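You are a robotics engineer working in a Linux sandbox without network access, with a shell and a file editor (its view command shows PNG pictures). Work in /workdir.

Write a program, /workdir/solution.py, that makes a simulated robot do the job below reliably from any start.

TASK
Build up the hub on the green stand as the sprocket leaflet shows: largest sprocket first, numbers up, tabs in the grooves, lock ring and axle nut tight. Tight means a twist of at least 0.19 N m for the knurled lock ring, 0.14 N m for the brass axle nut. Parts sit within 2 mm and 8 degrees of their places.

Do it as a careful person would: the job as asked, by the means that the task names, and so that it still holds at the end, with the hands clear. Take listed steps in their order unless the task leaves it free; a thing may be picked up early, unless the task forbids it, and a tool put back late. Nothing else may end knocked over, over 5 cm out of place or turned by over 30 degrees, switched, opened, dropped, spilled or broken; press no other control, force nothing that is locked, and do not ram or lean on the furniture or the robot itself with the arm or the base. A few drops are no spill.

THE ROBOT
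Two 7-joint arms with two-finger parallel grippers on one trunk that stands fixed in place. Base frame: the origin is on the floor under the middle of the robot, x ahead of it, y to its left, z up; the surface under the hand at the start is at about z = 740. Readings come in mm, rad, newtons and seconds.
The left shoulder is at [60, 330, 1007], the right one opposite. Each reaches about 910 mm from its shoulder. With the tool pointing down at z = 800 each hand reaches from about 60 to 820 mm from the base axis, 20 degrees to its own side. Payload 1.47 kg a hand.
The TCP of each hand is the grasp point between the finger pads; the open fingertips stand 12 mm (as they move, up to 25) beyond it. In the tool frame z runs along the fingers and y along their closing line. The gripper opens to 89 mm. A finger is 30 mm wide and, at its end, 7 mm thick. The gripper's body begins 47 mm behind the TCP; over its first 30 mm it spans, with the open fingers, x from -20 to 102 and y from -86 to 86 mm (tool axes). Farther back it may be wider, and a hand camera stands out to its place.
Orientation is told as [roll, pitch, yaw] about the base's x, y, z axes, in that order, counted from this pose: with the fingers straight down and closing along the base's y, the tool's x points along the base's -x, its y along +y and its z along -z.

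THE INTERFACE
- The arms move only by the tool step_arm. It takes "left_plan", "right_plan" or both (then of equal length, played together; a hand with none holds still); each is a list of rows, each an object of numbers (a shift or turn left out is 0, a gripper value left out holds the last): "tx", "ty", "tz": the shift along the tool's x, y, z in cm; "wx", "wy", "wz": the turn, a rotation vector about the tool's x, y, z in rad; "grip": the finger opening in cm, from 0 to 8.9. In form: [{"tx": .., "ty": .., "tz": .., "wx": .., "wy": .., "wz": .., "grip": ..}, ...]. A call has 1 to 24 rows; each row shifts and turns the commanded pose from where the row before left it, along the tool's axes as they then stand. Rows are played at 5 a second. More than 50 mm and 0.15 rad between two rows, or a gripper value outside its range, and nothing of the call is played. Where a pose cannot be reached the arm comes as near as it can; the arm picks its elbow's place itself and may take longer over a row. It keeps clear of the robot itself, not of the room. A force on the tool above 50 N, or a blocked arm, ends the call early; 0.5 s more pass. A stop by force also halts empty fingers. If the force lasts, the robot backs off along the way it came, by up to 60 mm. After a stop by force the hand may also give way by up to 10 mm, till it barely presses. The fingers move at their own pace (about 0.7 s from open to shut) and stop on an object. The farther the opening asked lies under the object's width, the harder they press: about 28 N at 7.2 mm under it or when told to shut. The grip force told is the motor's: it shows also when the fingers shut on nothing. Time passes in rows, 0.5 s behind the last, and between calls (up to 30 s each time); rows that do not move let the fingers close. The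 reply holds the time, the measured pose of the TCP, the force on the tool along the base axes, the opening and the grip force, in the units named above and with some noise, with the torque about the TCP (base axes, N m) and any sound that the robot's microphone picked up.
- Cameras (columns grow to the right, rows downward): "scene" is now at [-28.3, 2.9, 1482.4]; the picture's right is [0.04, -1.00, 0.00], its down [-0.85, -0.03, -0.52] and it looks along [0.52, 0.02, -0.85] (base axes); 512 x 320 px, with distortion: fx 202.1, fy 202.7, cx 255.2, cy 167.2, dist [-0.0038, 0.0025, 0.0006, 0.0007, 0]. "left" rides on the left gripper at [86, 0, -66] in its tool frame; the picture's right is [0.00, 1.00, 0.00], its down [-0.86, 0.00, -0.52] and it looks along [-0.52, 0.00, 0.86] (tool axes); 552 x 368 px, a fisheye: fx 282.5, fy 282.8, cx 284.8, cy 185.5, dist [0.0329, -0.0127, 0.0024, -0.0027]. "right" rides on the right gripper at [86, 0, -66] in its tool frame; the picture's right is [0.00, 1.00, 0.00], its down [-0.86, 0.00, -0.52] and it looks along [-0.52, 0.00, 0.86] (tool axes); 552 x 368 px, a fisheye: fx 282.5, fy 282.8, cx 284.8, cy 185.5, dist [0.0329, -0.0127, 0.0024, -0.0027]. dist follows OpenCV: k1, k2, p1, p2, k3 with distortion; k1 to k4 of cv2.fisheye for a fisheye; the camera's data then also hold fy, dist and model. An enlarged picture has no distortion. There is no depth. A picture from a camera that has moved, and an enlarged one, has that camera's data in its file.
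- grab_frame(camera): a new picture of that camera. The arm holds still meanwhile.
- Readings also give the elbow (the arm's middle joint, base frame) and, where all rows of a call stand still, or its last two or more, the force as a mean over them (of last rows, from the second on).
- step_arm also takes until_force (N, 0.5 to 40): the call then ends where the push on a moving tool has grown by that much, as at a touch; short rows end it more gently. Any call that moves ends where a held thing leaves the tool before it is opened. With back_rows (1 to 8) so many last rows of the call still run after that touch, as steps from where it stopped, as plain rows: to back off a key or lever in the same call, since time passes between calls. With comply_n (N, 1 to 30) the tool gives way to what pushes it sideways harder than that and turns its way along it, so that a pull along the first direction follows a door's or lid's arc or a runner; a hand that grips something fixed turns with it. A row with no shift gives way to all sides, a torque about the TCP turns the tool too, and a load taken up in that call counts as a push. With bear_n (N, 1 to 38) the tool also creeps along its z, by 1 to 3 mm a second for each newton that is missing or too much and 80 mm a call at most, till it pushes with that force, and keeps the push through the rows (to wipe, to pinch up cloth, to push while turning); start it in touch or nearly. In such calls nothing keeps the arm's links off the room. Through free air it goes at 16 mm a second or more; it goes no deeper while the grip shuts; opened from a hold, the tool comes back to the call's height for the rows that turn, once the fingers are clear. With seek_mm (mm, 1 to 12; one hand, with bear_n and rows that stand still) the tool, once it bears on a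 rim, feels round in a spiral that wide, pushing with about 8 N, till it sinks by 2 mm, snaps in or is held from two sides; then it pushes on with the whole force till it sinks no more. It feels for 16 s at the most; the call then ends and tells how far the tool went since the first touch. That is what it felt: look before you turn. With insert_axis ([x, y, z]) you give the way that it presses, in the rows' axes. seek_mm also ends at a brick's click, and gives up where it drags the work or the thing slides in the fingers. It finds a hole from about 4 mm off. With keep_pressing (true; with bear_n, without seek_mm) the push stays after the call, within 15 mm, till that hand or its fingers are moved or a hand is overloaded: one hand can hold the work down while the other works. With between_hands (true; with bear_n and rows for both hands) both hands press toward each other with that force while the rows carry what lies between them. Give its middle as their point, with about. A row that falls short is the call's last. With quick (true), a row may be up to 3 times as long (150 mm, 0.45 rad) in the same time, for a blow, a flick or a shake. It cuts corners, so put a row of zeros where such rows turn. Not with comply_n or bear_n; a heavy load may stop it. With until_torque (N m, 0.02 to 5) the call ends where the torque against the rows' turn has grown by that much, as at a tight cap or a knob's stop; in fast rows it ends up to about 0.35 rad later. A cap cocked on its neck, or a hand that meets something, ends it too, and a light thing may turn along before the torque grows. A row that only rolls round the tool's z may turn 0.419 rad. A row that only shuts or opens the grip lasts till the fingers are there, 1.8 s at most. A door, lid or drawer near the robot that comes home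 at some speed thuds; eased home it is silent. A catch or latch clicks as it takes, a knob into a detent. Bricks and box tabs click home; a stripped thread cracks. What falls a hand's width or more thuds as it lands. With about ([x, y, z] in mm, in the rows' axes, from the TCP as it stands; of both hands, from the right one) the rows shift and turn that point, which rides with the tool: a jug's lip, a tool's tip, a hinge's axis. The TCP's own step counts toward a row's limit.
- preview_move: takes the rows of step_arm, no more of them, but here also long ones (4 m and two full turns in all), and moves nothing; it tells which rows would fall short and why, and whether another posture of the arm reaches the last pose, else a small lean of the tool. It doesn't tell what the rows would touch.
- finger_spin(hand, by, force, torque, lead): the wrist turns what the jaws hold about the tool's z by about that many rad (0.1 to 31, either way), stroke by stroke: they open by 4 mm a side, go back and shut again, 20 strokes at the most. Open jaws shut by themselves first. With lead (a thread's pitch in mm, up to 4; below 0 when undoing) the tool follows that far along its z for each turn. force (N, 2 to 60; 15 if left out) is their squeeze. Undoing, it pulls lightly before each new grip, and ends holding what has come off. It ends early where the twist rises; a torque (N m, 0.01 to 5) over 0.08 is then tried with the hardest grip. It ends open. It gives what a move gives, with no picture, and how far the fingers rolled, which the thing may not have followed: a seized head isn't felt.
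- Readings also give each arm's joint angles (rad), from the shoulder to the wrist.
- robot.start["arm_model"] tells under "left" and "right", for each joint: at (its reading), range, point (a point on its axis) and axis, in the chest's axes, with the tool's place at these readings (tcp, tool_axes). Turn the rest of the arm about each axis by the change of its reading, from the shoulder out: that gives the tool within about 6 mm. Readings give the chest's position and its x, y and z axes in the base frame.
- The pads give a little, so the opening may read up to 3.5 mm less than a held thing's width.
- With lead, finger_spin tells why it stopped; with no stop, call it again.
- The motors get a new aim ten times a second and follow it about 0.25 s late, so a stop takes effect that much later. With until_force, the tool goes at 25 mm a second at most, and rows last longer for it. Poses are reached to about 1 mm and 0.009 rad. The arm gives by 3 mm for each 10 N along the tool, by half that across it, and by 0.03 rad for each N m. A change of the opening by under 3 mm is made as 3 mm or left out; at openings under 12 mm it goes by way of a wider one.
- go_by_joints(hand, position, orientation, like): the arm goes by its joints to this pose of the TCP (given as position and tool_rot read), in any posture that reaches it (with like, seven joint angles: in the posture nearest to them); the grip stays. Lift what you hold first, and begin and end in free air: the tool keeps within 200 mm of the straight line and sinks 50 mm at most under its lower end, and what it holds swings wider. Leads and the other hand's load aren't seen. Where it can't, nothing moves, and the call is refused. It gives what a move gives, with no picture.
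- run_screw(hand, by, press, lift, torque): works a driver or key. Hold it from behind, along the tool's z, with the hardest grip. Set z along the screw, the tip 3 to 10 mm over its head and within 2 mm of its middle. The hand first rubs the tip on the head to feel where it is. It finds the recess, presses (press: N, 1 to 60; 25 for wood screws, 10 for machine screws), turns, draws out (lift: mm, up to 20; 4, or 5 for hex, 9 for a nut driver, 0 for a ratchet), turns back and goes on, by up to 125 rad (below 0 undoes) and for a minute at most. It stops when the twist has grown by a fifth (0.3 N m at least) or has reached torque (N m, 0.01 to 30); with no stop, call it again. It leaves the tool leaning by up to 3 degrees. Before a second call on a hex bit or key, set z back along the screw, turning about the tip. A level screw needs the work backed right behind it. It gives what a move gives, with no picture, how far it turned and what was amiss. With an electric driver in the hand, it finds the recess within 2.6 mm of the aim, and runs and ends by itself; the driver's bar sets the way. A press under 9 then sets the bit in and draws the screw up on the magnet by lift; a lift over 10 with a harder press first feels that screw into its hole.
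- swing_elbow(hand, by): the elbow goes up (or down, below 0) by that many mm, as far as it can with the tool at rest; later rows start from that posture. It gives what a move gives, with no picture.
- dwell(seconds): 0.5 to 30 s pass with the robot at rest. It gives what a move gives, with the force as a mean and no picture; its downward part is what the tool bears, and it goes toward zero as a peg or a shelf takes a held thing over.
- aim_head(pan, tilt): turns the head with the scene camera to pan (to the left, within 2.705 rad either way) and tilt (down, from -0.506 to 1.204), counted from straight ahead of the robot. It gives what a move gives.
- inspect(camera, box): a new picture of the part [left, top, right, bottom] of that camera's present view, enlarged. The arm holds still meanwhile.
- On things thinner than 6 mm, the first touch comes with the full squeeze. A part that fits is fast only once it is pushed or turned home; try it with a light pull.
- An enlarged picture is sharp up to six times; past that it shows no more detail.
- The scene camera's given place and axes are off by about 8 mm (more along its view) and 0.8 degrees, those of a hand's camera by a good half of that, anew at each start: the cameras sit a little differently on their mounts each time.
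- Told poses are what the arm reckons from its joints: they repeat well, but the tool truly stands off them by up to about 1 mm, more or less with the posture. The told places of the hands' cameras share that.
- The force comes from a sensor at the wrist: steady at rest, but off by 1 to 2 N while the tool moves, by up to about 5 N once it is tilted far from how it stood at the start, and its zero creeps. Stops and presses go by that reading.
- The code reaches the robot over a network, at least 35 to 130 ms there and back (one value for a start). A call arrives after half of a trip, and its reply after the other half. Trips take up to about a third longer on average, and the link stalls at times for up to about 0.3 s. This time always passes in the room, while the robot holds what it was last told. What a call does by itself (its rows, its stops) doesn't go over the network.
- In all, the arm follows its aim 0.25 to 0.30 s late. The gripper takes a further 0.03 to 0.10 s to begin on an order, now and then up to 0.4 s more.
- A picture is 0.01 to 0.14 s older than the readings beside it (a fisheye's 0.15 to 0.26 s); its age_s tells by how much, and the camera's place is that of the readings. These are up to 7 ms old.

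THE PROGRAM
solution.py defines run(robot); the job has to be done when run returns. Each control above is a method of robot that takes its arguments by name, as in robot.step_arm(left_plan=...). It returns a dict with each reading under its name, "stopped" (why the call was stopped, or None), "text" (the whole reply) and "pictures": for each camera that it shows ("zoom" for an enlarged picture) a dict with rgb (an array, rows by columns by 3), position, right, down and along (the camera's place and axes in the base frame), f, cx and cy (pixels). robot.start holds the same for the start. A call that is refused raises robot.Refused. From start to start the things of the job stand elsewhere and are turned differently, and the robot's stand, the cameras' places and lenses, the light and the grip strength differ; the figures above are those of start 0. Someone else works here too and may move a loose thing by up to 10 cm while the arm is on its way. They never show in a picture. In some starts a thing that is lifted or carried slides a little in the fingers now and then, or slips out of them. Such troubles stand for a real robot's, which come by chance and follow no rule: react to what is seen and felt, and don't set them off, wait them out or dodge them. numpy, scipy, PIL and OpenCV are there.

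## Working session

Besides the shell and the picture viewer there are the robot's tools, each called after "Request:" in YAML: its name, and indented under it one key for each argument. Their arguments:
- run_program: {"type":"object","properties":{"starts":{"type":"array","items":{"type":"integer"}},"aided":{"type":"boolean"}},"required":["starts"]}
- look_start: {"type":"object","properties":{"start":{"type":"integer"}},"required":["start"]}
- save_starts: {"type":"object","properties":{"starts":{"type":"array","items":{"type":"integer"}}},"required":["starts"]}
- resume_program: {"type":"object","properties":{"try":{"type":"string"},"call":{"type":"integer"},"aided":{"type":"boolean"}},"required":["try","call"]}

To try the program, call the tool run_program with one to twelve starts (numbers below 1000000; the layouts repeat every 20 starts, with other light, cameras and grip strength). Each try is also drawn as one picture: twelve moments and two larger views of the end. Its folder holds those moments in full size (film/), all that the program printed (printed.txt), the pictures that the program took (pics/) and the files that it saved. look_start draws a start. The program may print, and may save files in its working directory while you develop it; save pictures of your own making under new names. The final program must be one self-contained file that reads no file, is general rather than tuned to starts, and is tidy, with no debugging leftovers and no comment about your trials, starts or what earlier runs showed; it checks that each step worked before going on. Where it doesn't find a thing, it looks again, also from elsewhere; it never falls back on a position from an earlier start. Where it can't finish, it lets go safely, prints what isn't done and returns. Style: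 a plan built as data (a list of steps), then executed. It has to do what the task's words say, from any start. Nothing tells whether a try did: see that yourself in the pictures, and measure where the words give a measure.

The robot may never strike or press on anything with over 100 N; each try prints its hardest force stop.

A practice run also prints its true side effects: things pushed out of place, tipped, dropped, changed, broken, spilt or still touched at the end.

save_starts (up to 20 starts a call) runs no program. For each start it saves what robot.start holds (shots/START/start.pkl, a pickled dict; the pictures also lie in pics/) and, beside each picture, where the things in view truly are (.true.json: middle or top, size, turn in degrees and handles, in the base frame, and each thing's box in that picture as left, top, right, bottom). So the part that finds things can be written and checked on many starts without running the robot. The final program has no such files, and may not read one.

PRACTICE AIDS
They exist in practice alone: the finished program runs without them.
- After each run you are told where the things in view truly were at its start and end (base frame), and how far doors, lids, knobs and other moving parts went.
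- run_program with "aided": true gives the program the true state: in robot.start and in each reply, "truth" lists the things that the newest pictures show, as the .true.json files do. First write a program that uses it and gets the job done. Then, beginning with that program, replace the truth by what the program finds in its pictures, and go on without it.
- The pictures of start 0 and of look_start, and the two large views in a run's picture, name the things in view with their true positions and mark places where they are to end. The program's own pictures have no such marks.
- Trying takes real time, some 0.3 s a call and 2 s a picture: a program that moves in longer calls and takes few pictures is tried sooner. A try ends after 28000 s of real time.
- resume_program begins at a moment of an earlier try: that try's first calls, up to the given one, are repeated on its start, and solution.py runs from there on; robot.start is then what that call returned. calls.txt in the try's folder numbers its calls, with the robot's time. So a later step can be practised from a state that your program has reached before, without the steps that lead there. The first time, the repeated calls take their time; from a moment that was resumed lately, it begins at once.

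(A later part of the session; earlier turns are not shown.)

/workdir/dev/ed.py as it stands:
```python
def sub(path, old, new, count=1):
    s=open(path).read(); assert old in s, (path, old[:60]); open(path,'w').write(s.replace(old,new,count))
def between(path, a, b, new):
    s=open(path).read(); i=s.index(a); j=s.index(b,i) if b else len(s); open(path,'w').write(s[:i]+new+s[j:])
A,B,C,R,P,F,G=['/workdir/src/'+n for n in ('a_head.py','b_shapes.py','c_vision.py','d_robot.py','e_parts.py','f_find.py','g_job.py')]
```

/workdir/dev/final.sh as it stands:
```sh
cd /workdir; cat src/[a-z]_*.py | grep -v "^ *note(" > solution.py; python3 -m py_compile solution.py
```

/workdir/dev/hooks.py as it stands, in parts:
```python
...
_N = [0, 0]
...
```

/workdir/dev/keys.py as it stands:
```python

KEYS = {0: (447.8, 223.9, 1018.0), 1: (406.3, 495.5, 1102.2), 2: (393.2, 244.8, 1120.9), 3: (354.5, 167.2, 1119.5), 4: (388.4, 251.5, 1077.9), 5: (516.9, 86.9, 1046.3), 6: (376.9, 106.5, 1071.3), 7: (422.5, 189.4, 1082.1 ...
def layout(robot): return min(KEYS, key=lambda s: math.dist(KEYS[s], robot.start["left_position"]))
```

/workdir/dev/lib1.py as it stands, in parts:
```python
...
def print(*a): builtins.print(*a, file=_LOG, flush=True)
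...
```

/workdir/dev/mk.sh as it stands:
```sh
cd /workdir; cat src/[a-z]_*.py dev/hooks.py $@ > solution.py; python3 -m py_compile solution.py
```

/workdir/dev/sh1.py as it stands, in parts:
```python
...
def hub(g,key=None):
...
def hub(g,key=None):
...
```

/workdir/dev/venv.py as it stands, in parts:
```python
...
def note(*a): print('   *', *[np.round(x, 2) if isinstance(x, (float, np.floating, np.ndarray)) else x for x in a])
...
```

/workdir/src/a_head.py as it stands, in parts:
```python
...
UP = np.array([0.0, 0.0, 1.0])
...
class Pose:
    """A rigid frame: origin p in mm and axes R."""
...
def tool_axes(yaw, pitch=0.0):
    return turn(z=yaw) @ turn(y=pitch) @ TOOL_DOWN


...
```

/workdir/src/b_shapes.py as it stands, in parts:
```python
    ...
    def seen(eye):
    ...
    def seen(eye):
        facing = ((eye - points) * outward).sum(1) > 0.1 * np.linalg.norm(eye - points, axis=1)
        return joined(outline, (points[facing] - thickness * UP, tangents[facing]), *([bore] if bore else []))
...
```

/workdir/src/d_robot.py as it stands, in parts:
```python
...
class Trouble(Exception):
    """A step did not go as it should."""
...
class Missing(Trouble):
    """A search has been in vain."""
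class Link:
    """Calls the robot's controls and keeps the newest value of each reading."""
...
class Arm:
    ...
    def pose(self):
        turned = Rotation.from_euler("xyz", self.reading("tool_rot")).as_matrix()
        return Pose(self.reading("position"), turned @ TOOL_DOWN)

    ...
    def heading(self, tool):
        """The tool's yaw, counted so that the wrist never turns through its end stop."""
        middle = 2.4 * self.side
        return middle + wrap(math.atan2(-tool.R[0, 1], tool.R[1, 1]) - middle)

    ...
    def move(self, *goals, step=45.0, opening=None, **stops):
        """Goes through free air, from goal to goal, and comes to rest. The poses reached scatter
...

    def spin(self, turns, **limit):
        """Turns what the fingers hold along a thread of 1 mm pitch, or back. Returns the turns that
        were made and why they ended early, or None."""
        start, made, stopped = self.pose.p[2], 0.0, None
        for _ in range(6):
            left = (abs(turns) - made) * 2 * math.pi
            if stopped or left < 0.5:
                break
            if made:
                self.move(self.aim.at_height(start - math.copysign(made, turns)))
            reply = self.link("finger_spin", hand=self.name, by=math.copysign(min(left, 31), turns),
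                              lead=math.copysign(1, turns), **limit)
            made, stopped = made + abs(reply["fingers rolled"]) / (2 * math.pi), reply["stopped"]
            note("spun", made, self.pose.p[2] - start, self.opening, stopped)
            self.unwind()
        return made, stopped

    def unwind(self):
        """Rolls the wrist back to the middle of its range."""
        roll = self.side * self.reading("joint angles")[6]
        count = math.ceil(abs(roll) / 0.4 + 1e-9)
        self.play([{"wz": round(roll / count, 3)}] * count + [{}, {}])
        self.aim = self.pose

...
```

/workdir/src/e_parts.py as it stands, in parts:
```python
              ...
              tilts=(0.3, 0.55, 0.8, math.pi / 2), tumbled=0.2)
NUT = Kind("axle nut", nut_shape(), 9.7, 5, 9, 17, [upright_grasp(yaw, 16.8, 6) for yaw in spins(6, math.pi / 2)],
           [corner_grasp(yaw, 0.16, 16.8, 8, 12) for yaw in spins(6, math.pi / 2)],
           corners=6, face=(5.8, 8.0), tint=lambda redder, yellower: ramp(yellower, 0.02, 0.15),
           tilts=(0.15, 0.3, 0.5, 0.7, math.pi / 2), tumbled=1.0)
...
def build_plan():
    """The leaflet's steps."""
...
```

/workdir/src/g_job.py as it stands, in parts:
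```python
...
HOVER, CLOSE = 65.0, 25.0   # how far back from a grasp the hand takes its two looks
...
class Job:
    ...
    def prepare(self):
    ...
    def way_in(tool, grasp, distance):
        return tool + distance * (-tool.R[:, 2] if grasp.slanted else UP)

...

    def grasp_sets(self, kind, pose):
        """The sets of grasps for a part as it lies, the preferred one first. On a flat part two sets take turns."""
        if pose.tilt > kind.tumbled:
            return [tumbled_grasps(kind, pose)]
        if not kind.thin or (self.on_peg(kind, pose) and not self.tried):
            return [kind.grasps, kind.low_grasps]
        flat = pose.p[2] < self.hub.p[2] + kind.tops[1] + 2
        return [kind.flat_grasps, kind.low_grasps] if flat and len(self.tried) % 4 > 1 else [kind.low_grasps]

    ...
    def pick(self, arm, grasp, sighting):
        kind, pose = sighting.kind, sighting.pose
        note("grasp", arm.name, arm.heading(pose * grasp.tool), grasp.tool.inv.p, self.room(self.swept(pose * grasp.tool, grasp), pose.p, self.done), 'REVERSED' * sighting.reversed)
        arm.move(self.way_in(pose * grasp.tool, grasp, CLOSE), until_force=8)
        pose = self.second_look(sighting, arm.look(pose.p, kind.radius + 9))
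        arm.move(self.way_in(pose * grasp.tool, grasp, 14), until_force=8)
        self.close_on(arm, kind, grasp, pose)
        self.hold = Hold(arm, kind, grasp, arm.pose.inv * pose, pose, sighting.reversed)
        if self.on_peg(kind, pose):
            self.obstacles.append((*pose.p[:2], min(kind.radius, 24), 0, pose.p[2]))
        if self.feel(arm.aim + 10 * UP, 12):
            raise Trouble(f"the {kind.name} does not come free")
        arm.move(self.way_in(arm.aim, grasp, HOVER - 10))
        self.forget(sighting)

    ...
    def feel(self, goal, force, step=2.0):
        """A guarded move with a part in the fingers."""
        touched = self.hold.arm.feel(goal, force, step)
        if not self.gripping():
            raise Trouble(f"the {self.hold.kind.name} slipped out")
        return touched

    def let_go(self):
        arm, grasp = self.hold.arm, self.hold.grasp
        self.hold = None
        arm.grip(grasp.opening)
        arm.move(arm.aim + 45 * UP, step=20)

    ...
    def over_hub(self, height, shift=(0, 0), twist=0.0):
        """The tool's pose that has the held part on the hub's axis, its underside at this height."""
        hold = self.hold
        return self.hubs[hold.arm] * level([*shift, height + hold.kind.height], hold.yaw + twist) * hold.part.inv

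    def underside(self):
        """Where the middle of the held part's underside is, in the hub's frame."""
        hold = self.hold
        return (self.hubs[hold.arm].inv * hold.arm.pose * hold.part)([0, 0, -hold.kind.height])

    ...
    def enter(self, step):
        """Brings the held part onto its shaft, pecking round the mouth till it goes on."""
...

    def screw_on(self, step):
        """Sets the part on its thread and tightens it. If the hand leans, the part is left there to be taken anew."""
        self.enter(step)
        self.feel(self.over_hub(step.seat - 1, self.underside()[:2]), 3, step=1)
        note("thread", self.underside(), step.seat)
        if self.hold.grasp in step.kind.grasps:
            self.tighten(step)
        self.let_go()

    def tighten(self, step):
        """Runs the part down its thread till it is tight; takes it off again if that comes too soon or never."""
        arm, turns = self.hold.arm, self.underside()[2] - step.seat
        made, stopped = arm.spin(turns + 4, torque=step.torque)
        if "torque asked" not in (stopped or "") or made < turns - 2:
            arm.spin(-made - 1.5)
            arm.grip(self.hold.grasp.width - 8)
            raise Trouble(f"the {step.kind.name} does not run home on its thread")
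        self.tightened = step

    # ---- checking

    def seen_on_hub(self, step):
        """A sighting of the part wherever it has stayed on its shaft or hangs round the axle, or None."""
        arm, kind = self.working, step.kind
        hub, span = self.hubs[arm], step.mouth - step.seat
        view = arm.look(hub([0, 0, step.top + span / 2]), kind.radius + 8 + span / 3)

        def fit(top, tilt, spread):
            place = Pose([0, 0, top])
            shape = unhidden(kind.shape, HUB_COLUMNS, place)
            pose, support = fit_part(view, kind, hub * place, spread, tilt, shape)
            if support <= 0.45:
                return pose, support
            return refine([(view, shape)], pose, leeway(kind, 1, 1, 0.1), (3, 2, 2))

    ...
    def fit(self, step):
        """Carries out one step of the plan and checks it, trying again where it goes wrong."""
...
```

View /tmp/a.png

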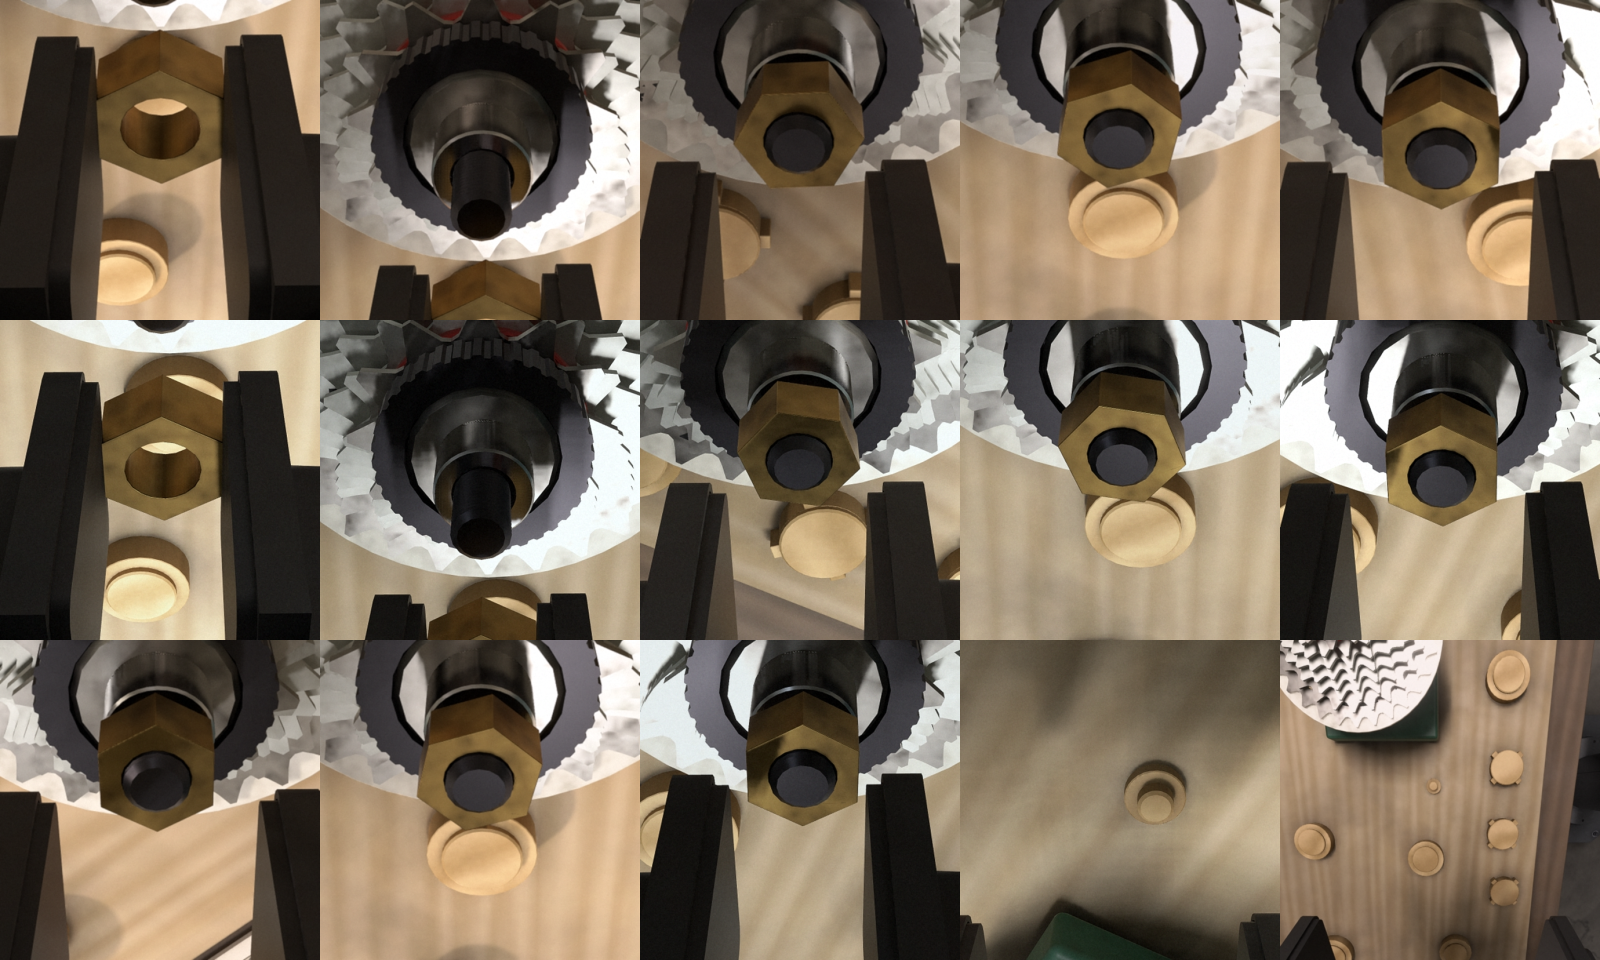

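```bash
cd /workdir && cat > /tmp/e.py <<'E'
exec(open('/workdir/dev/ed.py').read())
between(R,'    def spin(','    def unwind','''    def screw(self, axis, turns, torque):
        """Runs what the fingers hold down about so many turns of an upright thread of 1 mm pitch, and tells
        whether it is tight. A stop that comes early only counts if a new, centred grip gets no farther."""
        start, made = self.pose.p[2], 0.0
        for again in range(8):
            left = (turns + 4 - made) * 2 * math.pi
            if left < 0.5:
                break
            if again:
                self.move(Pose([*axis[:2], start - min(made, turns)], tool_axes(self.heading(self.aim))))
            reply = self.link("finger_spin", hand=self.name, by=min(left, 31), lead=1.0, torque=torque)
            rolled = abs(reply["fingers rolled"]) / (2 * math.pi)
            made += rolled
            note("spun", turns, made, self.pose.p[2] - start, self.opening, reply["stopped"])
            self.unwind()
            if "torque asked" in (reply["stopped"] or "") and (made > turns - 0.5 or (again and rolled < 0.1)):
                return True
        return False

''')
between(G,'    def screw_on','    # ---- checking','''    def screw_on(self, step):
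        """Sets the part on its thread and tightens it. If the hand leans, the part is left there to be taken anew."""
        hold, arm = self.hold, self.hold.arm
        if not self.on_thread(arm.pose * hold.part):
            self.enter(step)
            self.feel(self.over_hub(step.seat - 1, self.underside()[:2]), 3, step=1)
        note("thread", self.underside(), step.seat)
        if hold.grasp in step.kind.grasps and arm.screw(self.hubs[arm].p, self.underside()[2] - step.seat, step.torque):
            self.tightened = step
        self.let_go()

''')
sub(G,'''    def grasp_sets(''','''    def on_thread(self, pose):
        """Whether a part at this pose sits on the thread down which this step is to screw it."""
        step = self.plan[self.done]
        x, y, z = (self.hub.inv * pose)([0, 0, -step.kind.height])
        return step.torque and math.hypot(x, y) < 3.5 and z < step.mouth - 3 and pose.tilt < 0.1

    def grasp_sets(''')
sub(G,'''        if self.feel(arm.aim + 10 * UP, 12):
            raise Trouble(f"the {kind.name} does not come free")
        arm.move(self.way_in(arm.aim, grasp, HOVER - 10))
''','''        if not self.on_thread(pose):
            if self.feel(arm.aim + 10 * UP, 12):
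                raise Trouble(f"the {kind.name} does not come free")
            arm.move(self.way_in(arm.aim, grasp, HOVER - 10))
''')
E
python3 /tmp/e.py && cat > dev/t24.py <<'E'

def run(robot):
    full = build_plan(); n = layout(robot)
    count = 1 if n in (0, 6) else 2
    plan = full[-3:-2] + full[:-3] + full[-2:] if count == 1 else full[-2:] + full[:-2]
    job = Job(robot, plan); call, screw, seen = Link.__call__, Arm.screw, []
    def early(self, control, **a):
        if control == 'finger_spin' and not seen:
            seen.append(1); r = call(self, control, **{**a, 'by': 12}); r['stopped'] = 'the twist at the wrist rose to the torque asked for'; return r
        return call(self, control, **a)
    def halfway(self, axis, turns, torque):
        Arm.screw = screw; screw(self, axis, turns, torque) if n in (6, 8) else (self.link('finger_spin', hand=self.name, by=15, lead=1.0, torque=torque), self.unwind()); return False
    if n in (0, 2): Link.__call__ = early
    if n in (3, 6, 8): Arm.screw = halfway
    if n == 11:
        sets = job.grasp_sets
        job.grasp_sets = lambda kind, pose: [kind.low_grasps] if kind is NUT and pose.p[2] < 800 else sets(kind, pose)
    put = job.put_on
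    def limited(step):
        if _N[0] > 150: raise Missing('limit')
        put(step)
    job.put_on = limited; job.prepare()
    for step in plan[:count]:
        note("=====", job.done, step.kind.name); job.fit(step); job.done += 1
    print('OK')
    raise SystemExit('end of the partial test, which is not the job program')
E
sh dev/mk.sh dev/keys.py dev/t24.py
```

```text
(no output)
```

Request:
run_program:
  starts: [0,2,3,6,8,11]
  aided: true

```text
start 0: the program crashed; ended at 180 s after 69 calls; force stops 0; side effects: none; picture: runs/069_start0/film.png
truly, at the start (base frame, mm): spoke guard middle [518.0, 270.0, 762.0], turned -90.0 degrees; twenty-eight-tooth sprocket middle [522.0, 120.0, 762.0], turned -90.0 degrees; spacer ring middle [302.0, 181.0, 760.0], turned -90.0 degrees; twenty-four-tooth sprocket middle [525.0, -340.0, 762.0], turned -90.0 degrees; spacer ring middle [308.0, 111.0, 760.0], turned -90.0 degrees; twenty-one-tooth sprocket middle [360.0, 265.0, 762.0], turned -90.0 degrees; spacer ring middle [308.0, 41.0, 760.0], turned -90.0 degrees; nineteen-tooth sprocket middle [535.0, -210.0, 762.0], turned -90.0 degrees; spacer ring middle [308.0, -123.0, 760.0], turned -90.0 degrees; seventeen-tooth sprocket middle [395.0, 139.0, 762.0], turned -90.0 degrees; spacer ring middle [315.0, -191.0, 760.0], turned -90.0 degrees; fifteen-tooth sprocket middle [435.0, -191.0, 762.0], turned -90.0 degrees; spacer ring middle [318.0, -259.0, 760.0], turned -90.0 degrees; thirteen-tooth sprocket middle [312.0, -41.0, 762.0], turned -90.0 degrees; spacer ring middle [330.0, -327.0, 760.0], turned -90.0 degrees; twelve-tooth sprocket middle [418.0, -286.0, 762.0], turned -90.0 degrees
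truly, at the end (base frame, mm): spoke guard middle [518.0, 270.0, 762.0], turned -90.0 degrees; twenty-eight-tooth sprocket middle [522.0, 120.0, 762.0], turned -90.0 degrees; spacer ring middle [302.0, 181.0, 760.0], turned -90.0 degrees; twenty-four-tooth sprocket middle [525.0, -340.0, 762.0], turned -90.0 degrees; spacer ring middle [308.0, 111.0, 760.0], turned -90.0 degrees; twenty-one-tooth sprocket middle [360.0, 265.0, 762.0], turned -90.0 degrees; spacer ring middle [308.0, 41.0, 760.0], turned -90.0 degrees; nineteen-tooth sprocket middle [535.0, -210.0, 762.0], turned -90.0 degrees; spacer ring middle [308.0, -123.0, 760.0], turned -90.0 degrees; seventeen-tooth sprocket middle [395.0, 139.0, 762.0], turned -90.0 degrees; spacer ring middle [315.0, -191.0, 760.0], turned -90.0 degrees; fifteen-tooth sprocket middle [435.0, -191.0, 762.0], turned -90.0 degrees; spacer ring middle [318.0, -259.0, 760.0], turned -90.0 degrees; thirteen-tooth sprocket middle [312.0, -41.0, 762.0], turned -90.0 degrees; spacer ring middle [330.0, -327.0, 760.0], turned -90.0 degrees; twelve-tooth sprocket middle [418.0, -286.0, 762.0], turned -90.0 degrees
OK
end of the partial test, which is not the job program

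start 2: the program crashed; ended at 280 s after 101 calls; force stops 0; side effects: none; picture: runs/069_start2/film.png
truly, at the start (base frame, mm): spoke guard middle [518.0, 320.0, 762.0], turned -90.0 degrees; twenty-eight-tooth sprocket middle [522.0, 170.0, 762.0], turned -90.0 degrees; spacer ring middle [302.0, 231.0, 760.0], turned -90.0 degrees; twenty-four-tooth sprocket middle [525.0, -290.0, 762.0], turned -90.0 degrees; spacer ring middle [308.0, 161.0, 760.0], turned -90.0 degrees; twenty-one-tooth sprocket middle [360.0, 315.0, 762.0], turned -90.0 degrees; spacer ring middle [308.0, 91.0, 760.0], turned -90.0 degrees; nineteen-tooth sprocket middle [535.0, -160.0, 762.0], turned -90.0 degrees; spacer ring middle [308.0, -73.0, 760.0], turned -90.0 degrees; seventeen-tooth sprocket middle [395.0, 189.0, 762.0], turned -90.0 degrees; spacer ring middle [315.0, -141.0, 760.0], turned -90.0 degrees; fifteen-tooth sprocket middle [435.0, -141.0, 762.0], turned -90.0 degrees; spacer ring middle [318.0, -209.0, 760.0], turned -90.0 degrees; thirteen-tooth sprocket middle [312.0, 9.0, 762.0], turned -90.0 degrees; spacer ring middle [330.0, -277.0, 760.0], turned -90.0 degrees; twelve-tooth sprocket middle [418.0, -236.0, 762.0], turned -90.0 degrees
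truly, at the end (base frame, mm): spoke guard middle [518.0, 320.0, 762.0], turned -90.0 degrees; twenty-eight-tooth sprocket middle [522.0, 170.0, 762.0], turned -90.0 degrees; spacer ring middle [302.0, 231.0, 760.0], turned -90.0 degrees; twenty-four-tooth sprocket middle [525.0, -290.0, 762.0], turned -90.0 degrees; spacer ring middle [308.0, 161.0, 760.0], turned -90.0 degrees; twenty-one-tooth sprocket middle [360.0, 315.0, 762.0], turned -90.0 degrees; spacer ring middle [308.0, 91.0, 760.0], turned -90.0 degrees; nineteen-tooth sprocket middle [535.0, -160.0, 762.0], turned -90.0 degrees; spacer ring middle [308.0, -73.0, 760.0], turned -90.0 degrees; seventeen-tooth sprocket middle [395.0, 189.0, 762.0], turned -90.0 degrees; spacer ring middle [315.0, -141.0, 760.0], turned -90.0 degrees; fifteen-tooth sprocket middle [435.0, -141.0, 762.0], turned -90.0 degrees; spacer ring middle [318.0, -209.0, 760.0], turned -90.0 degrees; thirteen-tooth sprocket middle [312.0, 9.0, 762.0], turned -90.0 degrees; spacer ring middle [330.0, -277.0, 760.0], turned -90.0 degrees; twelve-tooth sprocket middle [418.0, -236.0, 762.0], turned -90.0 degrees
OK
end of the partial test, which is not the job program

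start 3: the program crashed; ended at 306 s after 111 calls; force stops 0; side effects: none; picture: runs/069_start3/film.png
truly, at the start (base frame, mm): spoke guard middle [568.0, 270.0, 762.0], turned -90.0 degrees; twenty-eight-tooth sprocket middle [572.0, 120.0, 762.0], turned -90.0 degrees; spacer ring middle [352.0, 181.0, 760.0], turned -90.0 degrees; twenty-four-tooth sprocket middle [575.0, -340.0, 762.0], turned -90.0 degrees; spacer ring middle [358.0, 111.0, 760.0], turned -90.0 degrees; twenty-one-tooth sprocket middle [410.0, 265.0, 762.0], turned -90.0 degrees; spacer ring middle [358.0, 41.0, 760.0], turned -90.0 degrees; nineteen-tooth sprocket middle [585.0, -210.0, 762.0], turned -90.0 degrees; spacer ring middle [358.0, -123.0, 760.0], turned -90.0 degrees; seventeen-tooth sprocket middle [445.0, 139.0, 762.0], turned -90.0 degrees; spacer ring middle [365.0, -190.0, 760.0], turned -90.0 degrees; fifteen-tooth sprocket middle [485.0, -191.0, 762.0], turned -90.0 degrees; spacer ring middle [368.0, -258.0, 760.0], turned -90.0 degrees; thirteen-tooth sprocket middle [362.0, -41.0, 762.0], turned -90.0 degrees; spacer ring middle [380.0, -326.0, 760.0], turned -90.0 degrees; twelve-tooth sprocket middle [468.0, -286.0, 762.0], turned -90.0 degrees
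truly, at the end (base frame, mm): spoke guard middle [568.0, 270.0, 762.0], turned -90.0 degrees; twenty-eight-tooth sprocket middle [572.0, 120.0, 762.0], turned -90.0 degrees; spacer ring middle [352.0, 181.0, 760.0], turned -90.0 degrees; twenty-four-tooth sprocket middle [575.0, -340.0, 762.0], turned -90.0 degrees; spacer ring middle [358.0, 112.0, 760.0], turned -90.0 degrees; twenty-one-tooth sprocket middle [410.0, 265.0, 762.0], turned -90.0 degrees; spacer ring middle [358.0, 42.0, 760.0], turned -90.0 degrees; nineteen-tooth sprocket middle [585.0, -210.0, 762.0], turned -90.0 degrees; spacer ring middle [358.0, -122.0, 760.0], turned -90.0 degrees; seventeen-tooth sprocket middle [445.0, 139.0, 762.0], turned -90.0 degrees; spacer ring middle [365.0, -190.0, 760.0], turned -90.0 degrees; fifteen-tooth sprocket middle [485.0, -191.0, 762.0], turned -90.0 degrees; spacer ring middle [368.0, -258.0, 760.0], turned -90.0 degrees; thirteen-tooth sprocket middle [362.0, -41.0, 762.0], turned -90.0 degrees; spacer ring middle [380.0, -326.0, 760.0], turned -90.0 degrees; twelve-tooth sprocket middle [468.0, -286.0, 762.0], turned -90.0 degrees
OK
end of the partial test, which is not the job program

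start 6: the program crashed; ended at 203 s after 81 calls; force stops 0; side effects: none; picture: runs/069_start6/film.png
truly, at the start (base frame, mm): spoke guard middle [568.0, 220.0, 762.0], turned -90.0 degrees; twenty-eight-tooth sprocket middle [572.0, 70.0, 762.0], turned -90.0 degrees; spacer ring middle [352.0, 131.0, 760.0], turned -90.0 degrees; twenty-four-tooth sprocket middle [575.0, -390.0, 762.0], turned -90.0 degrees; spacer ring middle [358.0, 61.0, 760.0], turned -90.0 degrees; twenty-one-tooth sprocket middle [410.0, 215.0, 762.0], turned -90.0 degrees; spacer ring middle [358.0, -9.0, 760.0], turned -90.0 degrees; nineteen-tooth sprocket middle [585.0, -260.0, 762.0], turned -90.0 degrees; spacer ring middle [358.0, -173.0, 760.0], turned -90.0 degrees; seventeen-tooth sprocket middle [445.0, 89.0, 762.0], turned -90.0 degrees; spacer ring middle [365.0, -240.0, 760.0], turned -90.0 degrees; fifteen-tooth sprocket middle [485.0, -241.0, 762.0], turned -90.0 degrees; spacer ring middle [368.0, -308.0, 760.0], turned -90.0 degrees; thirteen-tooth sprocket middle [362.0, -91.0, 762.0], turned -90.0 degrees; spacer ring middle [380.0, -376.0, 760.0], turned -90.0 degrees; twelve-tooth sprocket middle [468.0, -336.0, 762.0], turned -90.0 degrees
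truly, at the end (base frame, mm): spoke guard middle [568.0, 220.0, 762.0], turned -90.0 degrees; twenty-eight-tooth sprocket middle [572.0, 70.0, 762.0], turned -90.0 degrees; spacer ring middle [352.0, 131.0, 760.0], turned -90.0 degrees; twenty-four-tooth sprocket middle [575.0, -390.0, 762.0], turned -90.0 degrees; spacer ring middle [358.0, 61.0, 760.0], turned -90.0 degrees; twenty-one-tooth sprocket middle [410.0, 215.0, 762.0], turned -90.0 degrees; spacer ring middle [358.0, -9.0, 760.0], turned -90.0 degrees; nineteen-tooth sprocket middle [585.0, -260.0, 762.0], turned -90.0 degrees; spacer ring middle [358.0, -173.0, 760.0], turned -90.0 degrees; seventeen-tooth sprocket middle [445.0, 89.0, 762.0], turned -90.0 degrees; spacer ring middle [365.0, -241.0, 760.0], turned -90.0 degrees; fifteen-tooth sprocket middle [485.0, -241.0, 762.0], turned -90.0 degrees; spacer ring middle [368.0, -309.0, 760.0], turned -90.0 degrees; thirteen-tooth sprocket middle [362.0, -91.0, 762.0], turned -90.0 degrees; spacer ring middle [380.0, -377.0, 760.0], turned -90.0 degrees; twelve-tooth sprocket middle [468.0, -336.0, 762.0], turned -90.0 degrees
OK
end of the partial test, which is not the job program

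start 8: the program crashed; ended at 327 s after 118 calls; force stops 0; side effects: none; picture: runs/069_start8/film.png
truly, at the start (base frame, mm): spoke guard middle [518.0, 370.0, 762.0], turned -90.0 degrees; twenty-eight-tooth sprocket middle [522.0, 220.0, 762.0], turned -90.0 degrees; spacer ring middle [302.0, 281.0, 760.0], turned -90.0 degrees; twenty-four-tooth sprocket middle [525.0, -240.0, 762.0], turned -90.0 degrees; spacer ring middle [308.0, 211.0, 760.0], turned -90.0 degrees; twenty-one-tooth sprocket middle [360.0, 365.0, 762.0], turned -90.0 degrees; spacer ring middle [308.0, 141.0, 760.0], turned -90.0 degrees; nineteen-tooth sprocket middle [535.0, -110.0, 762.0], turned -90.0 degrees; spacer ring middle [308.0, -23.0, 760.0], turned -90.0 degrees; seventeen-tooth sprocket middle [395.0, 239.0, 762.0], turned -90.0 degrees; spacer ring middle [315.0, -91.0, 760.0], turned -90.0 degrees; fifteen-tooth sprocket middle [435.0, -91.0, 762.0], turned -90.0 degrees; spacer ring middle [318.0, -159.0, 760.0], turned -90.0 degrees; thirteen-tooth sprocket middle [312.0, 59.0, 762.0], turned -90.0 degrees; spacer ring middle [330.0, -227.0, 760.0], turned -90.0 degrees; twelve-tooth sprocket middle [418.0, -186.0, 762.0], turned -90.0 degrees
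truly, at the end (base frame, mm): spoke guard middle [518.0, 370.0, 762.0], turned -90.0 degrees; twenty-eight-tooth sprocket middle [522.0, 220.0, 762.0], turned -90.0 degrees; spacer ring middle [302.0, 281.0, 760.0], turned -90.0 degrees; twenty-four-tooth sprocket middle [525.0, -240.0, 762.0], turned -90.0 degrees; spacer ring middle [308.0, 211.0, 760.0], turned -90.0 degrees; twenty-one-tooth sprocket middle [360.0, 365.0, 762.0], turned -90.0 degrees; spacer ring middle [308.0, 141.0, 760.0], turned -90.0 degrees; nineteen-tooth sprocket middle [535.0, -110.0, 762.0], turned -90.0 degrees; spacer ring middle [308.0, -23.0, 760.0], turned -90.0 degrees; seventeen-tooth sprocket middle [395.0, 239.0, 762.0], turned -90.0 degrees; spacer ring middle [315.0, -91.0, 760.0], turned -90.0 degrees; fifteen-tooth sprocket middle [435.0, -91.0, 762.0], turned -90.0 degrees; spacer ring middle [318.0, -159.0, 760.0], turned -90.0 degrees; thirteen-tooth sprocket middle [312.0, 59.0, 762.0], turned -90.0 degrees; spacer ring middle [330.0, -227.0, 760.0], turned -90.0 degrees; twelve-tooth sprocket middle [418.0, -186.0, 762.0], turned -90.0 degrees
OK
end of the partial test, which is not the job program

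start 11: the program crashed; ended at 306 s after 111 calls; force stops 0; side effects: none; picture: runs/069_start11/film.png
truly, at the start (base frame, mm): spoke guard middle [618.0, 320.0, 762.0], turned -90.0 degrees; twenty-eight-tooth sprocket middle [622.0, 170.0, 762.0], turned -90.0 degrees; spacer ring middle [402.0, 232.0, 760.0], turned -90.0 degrees; twenty-four-tooth sprocket middle [625.0, -290.0, 762.0], turned -90.0 degrees; spacer ring middle [408.0, 162.0, 760.0], turned -90.0 degrees; twenty-one-tooth sprocket middle [460.0, 315.0, 762.0], turned -90.0 degrees; spacer ring middle [408.0, 92.0, 760.0], turned -90.0 degrees; nineteen-tooth sprocket middle [635.0, -160.0, 762.0], turned -90.0 degrees; spacer ring middle [408.0, -72.0, 760.0], turned -90.0 degrees; seventeen-tooth sprocket middle [495.0, 189.0, 762.0], turned -90.0 degrees; spacer ring middle [415.0, -140.0, 760.0], turned -90.0 degrees; fifteen-tooth sprocket middle [535.0, -141.0, 762.0], turned -90.0 degrees; spacer ring middle [418.0, -208.0, 760.0], turned -90.0 degrees; thirteen-tooth sprocket middle [412.0, 9.0, 762.0], turned -90.0 degrees; spacer ring middle [430.0, -276.0, 760.0], turned -90.0 degrees; twelve-tooth sprocket middle [518.0, -236.0, 762.0], turned -90.0 degrees
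truly, at the end (base frame, mm): spoke guard middle [618.0, 320.0, 762.0], turned -90.0 degrees; twenty-eight-tooth sprocket middle [622.0, 170.0, 762.0], turned -90.0 degrees; spacer ring middle [402.0, 231.0, 760.0], turned -90.0 degrees; twenty-four-tooth sprocket middle [625.0, -290.0, 762.0], turned -90.0 degrees; spacer ring middle [408.0, 161.0, 760.0], turned -90.0 degrees; twenty-one-tooth sprocket middle [460.0, 315.0, 762.0], turned -90.0 degrees; spacer ring middle [408.0, 91.0, 760.0], turned -90.0 degrees; nineteen-tooth sprocket middle [635.0, -160.0, 762.0], turned -90.0 degrees; spacer ring middle [408.0, -73.0, 760.0], turned -90.0 degrees; seventeen-tooth sprocket middle [495.0, 189.0, 762.0], turned -90.0 degrees; spacer ring middle [415.0, -141.0, 760.0], turned -90.0 degrees; fifteen-tooth sprocket middle [535.0, -141.0, 762.0], turned -90.0 degrees; spacer ring middle [418.0, -209.0, 760.0], turned -90.0 degrees; thirteen-tooth sprocket middle [412.0, 9.0, 762.0], turned -90.0 degrees; spacer ring middle [430.0, -276.0, 760.0], turned -90.0 degrees; twelve-tooth sprocket middle [518.0, -236.0, 762.0], turned -90.0 degrees
OK
end of the partial test, which is not the job program
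```

```bash
cd /workdir && sh dev/final.sh; for d in runs/069*; do echo "## $d"; sed -n '/=====.*\(nut\|lock\)/,$p' $d/log.txt | grep '\*' | grep -E '=====|grasp|thread|spun|seat|TROUBLE|closed' | cut -c6-150 | sed -E 's/  +/ /g; s/axle nut //; s/the twist at the wrist rose to the//' | head -30; done
```

```text
## runs/069_start0
===== 0 lock ring
grasp right -1.31 [ 0. 0. 17.79] 36.46 
closed 0.12 -0.27 [0.1 0.5 0.2] 27.6
thread [0.1 0.2 4.32] 0.75
spun 3.57 1.91 -2.2 60.8  torque asked for
spun 3.57 2.98 -2.7 61.6  torque asked for
spun 3.57 2.98 -2.6 61.6  torque asked for
seat lock ring [0.11 0.67 0.85] 0.53 0.0 0.69
## runs/069_start11
===== 1 axle nut
grasp right -1.57 [-1.88 -0. 18.97] 32.23 
closed 0.26 0.4 [-0.3 0.2 0.2] 19.6
thread [ 0.09 -0.16 28.8 ] 22.8
seat [-0. 0.09 5.47] 1.35 -0.57 0.82
seat [0.07 0.11 5.98] 0.17 -0.06 0.83
grasp right -1.57 [ 0. 0. 18.96] 6.83 
closed 0.15 0.0 [-1.8 -0.3 0. ] 18.6
thread [ 0.31 0.1 28.79] 22.8
spun 5.99 3.11 -2.8 27.2 None
spun 5.99 5.91 -6.7 29.1  torque asked for
seat [-0.01 -0.32 -0.52] 0.53 50.09 0.86
## runs/069_start2
===== 1 axle nut
grasp right -1.57 [ 0. 0. 18.96] 33.5 
closed 0.36 0.0 [-0.4 0.2 0. ] 20.7
thread [-0.07 0.08 28.51] 22.8
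spun 5.71 1.91 -2.0 27.1  torque asked for
spun 5.71 4.83 -3.9 28.8 None
spun 5.71 6.03 -5.7 28.3  torque asked for
seat [-0.65 0.45 -0. ] 0.54 49.93 0.8
## runs/069_start3
===== 1 axle nut
grasp right -1.57 [ 0. 0. 18.96] 25.48 
closed 0.04 0.4 [-0.1 -0.3 0.1] 20.0
thread [-0.14 0.16 28.6 ] 22.8
seat [0.4 1. 4.77] 0.6 39.81 0.9
seat [0.02 0.8 4. ] 0.25 39.84 0.9
grasp right -1.92 [ 0. 0. 18.96] 6.3 
closed 0.26 0.0 [-0.8 -0.3 0.3] 18.9
thread [ 0.24 0.58 26.94] 22.8
spun 4.14 3.03 -3.6 27.1 None
spun 4.14 3.66 -2.9 29.0  torque asked for
seat [0.15 0.83 0.96] 0.65 50.01 0.85
## runs/069_start6
===== 0 lock ring
grasp right -1.83 [ 0. 0. 17.79] 32.82 
closed 0.02 -0.17 [ 0.1 -0.2 0.7] 22.1
thread [0.05 0.06 4.66] 0.75
spun 3.91 2.91 -2.3 60.8  torque asked for
spun 3.91 2.92 -3.3 62.0  torque asked for
seat lock ring [-0.42 0.35 0.71] 0.11 -0.0 0.69
seat lock ring [ 0.07 -0.03 0.84] 0.17 -0.0 0.68
grasp right -1.83 [ 0. 0. 17.79] 9.64 
closed 0.3 -0.17 [ 0.1 -0.3 0.3] 22.3
thread [-0.44 -0.85 -0.04] 0.75
spun -0.79 0.0 0.0 60.8  torque asked for
seat lock ring [-0.4 0.35 1.02] 0.07 -0.0 0.69
## runs/069_start8
===== 1 axle nut
grasp right -1.57 [ 0. 0. 18.96] 34.71 
closed 0.27 0.0 [ 0. -0.2 0.2] 20.0
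thread [ 0.14 0.06 28.28] 22.8
spun 5.48 3.06 -3.3 27.2 None
spun 5.48 5.86 -5.0 29.2  torque asked for
seat [0.17 0.26 0.7 ] 0.41 -3.04 0.81
seat [-0.04 0.33 0.41] 0.2 -2.84 0.85
grasp right -1.62 [ 0. 0. 18.96] 6.46 
closed -0.1 0.0 [-1.6 -0.8 0.4] 23.2
thread [ 0.39 0.55 23.42] 22.8
spun 0.62 0.01 0.2 26.5  torque asked for
spun 0.62 0.07 0.5 30.5  torque asked for
seat [0.18 0.5 0.44] 0.5 49.01 0.84
```

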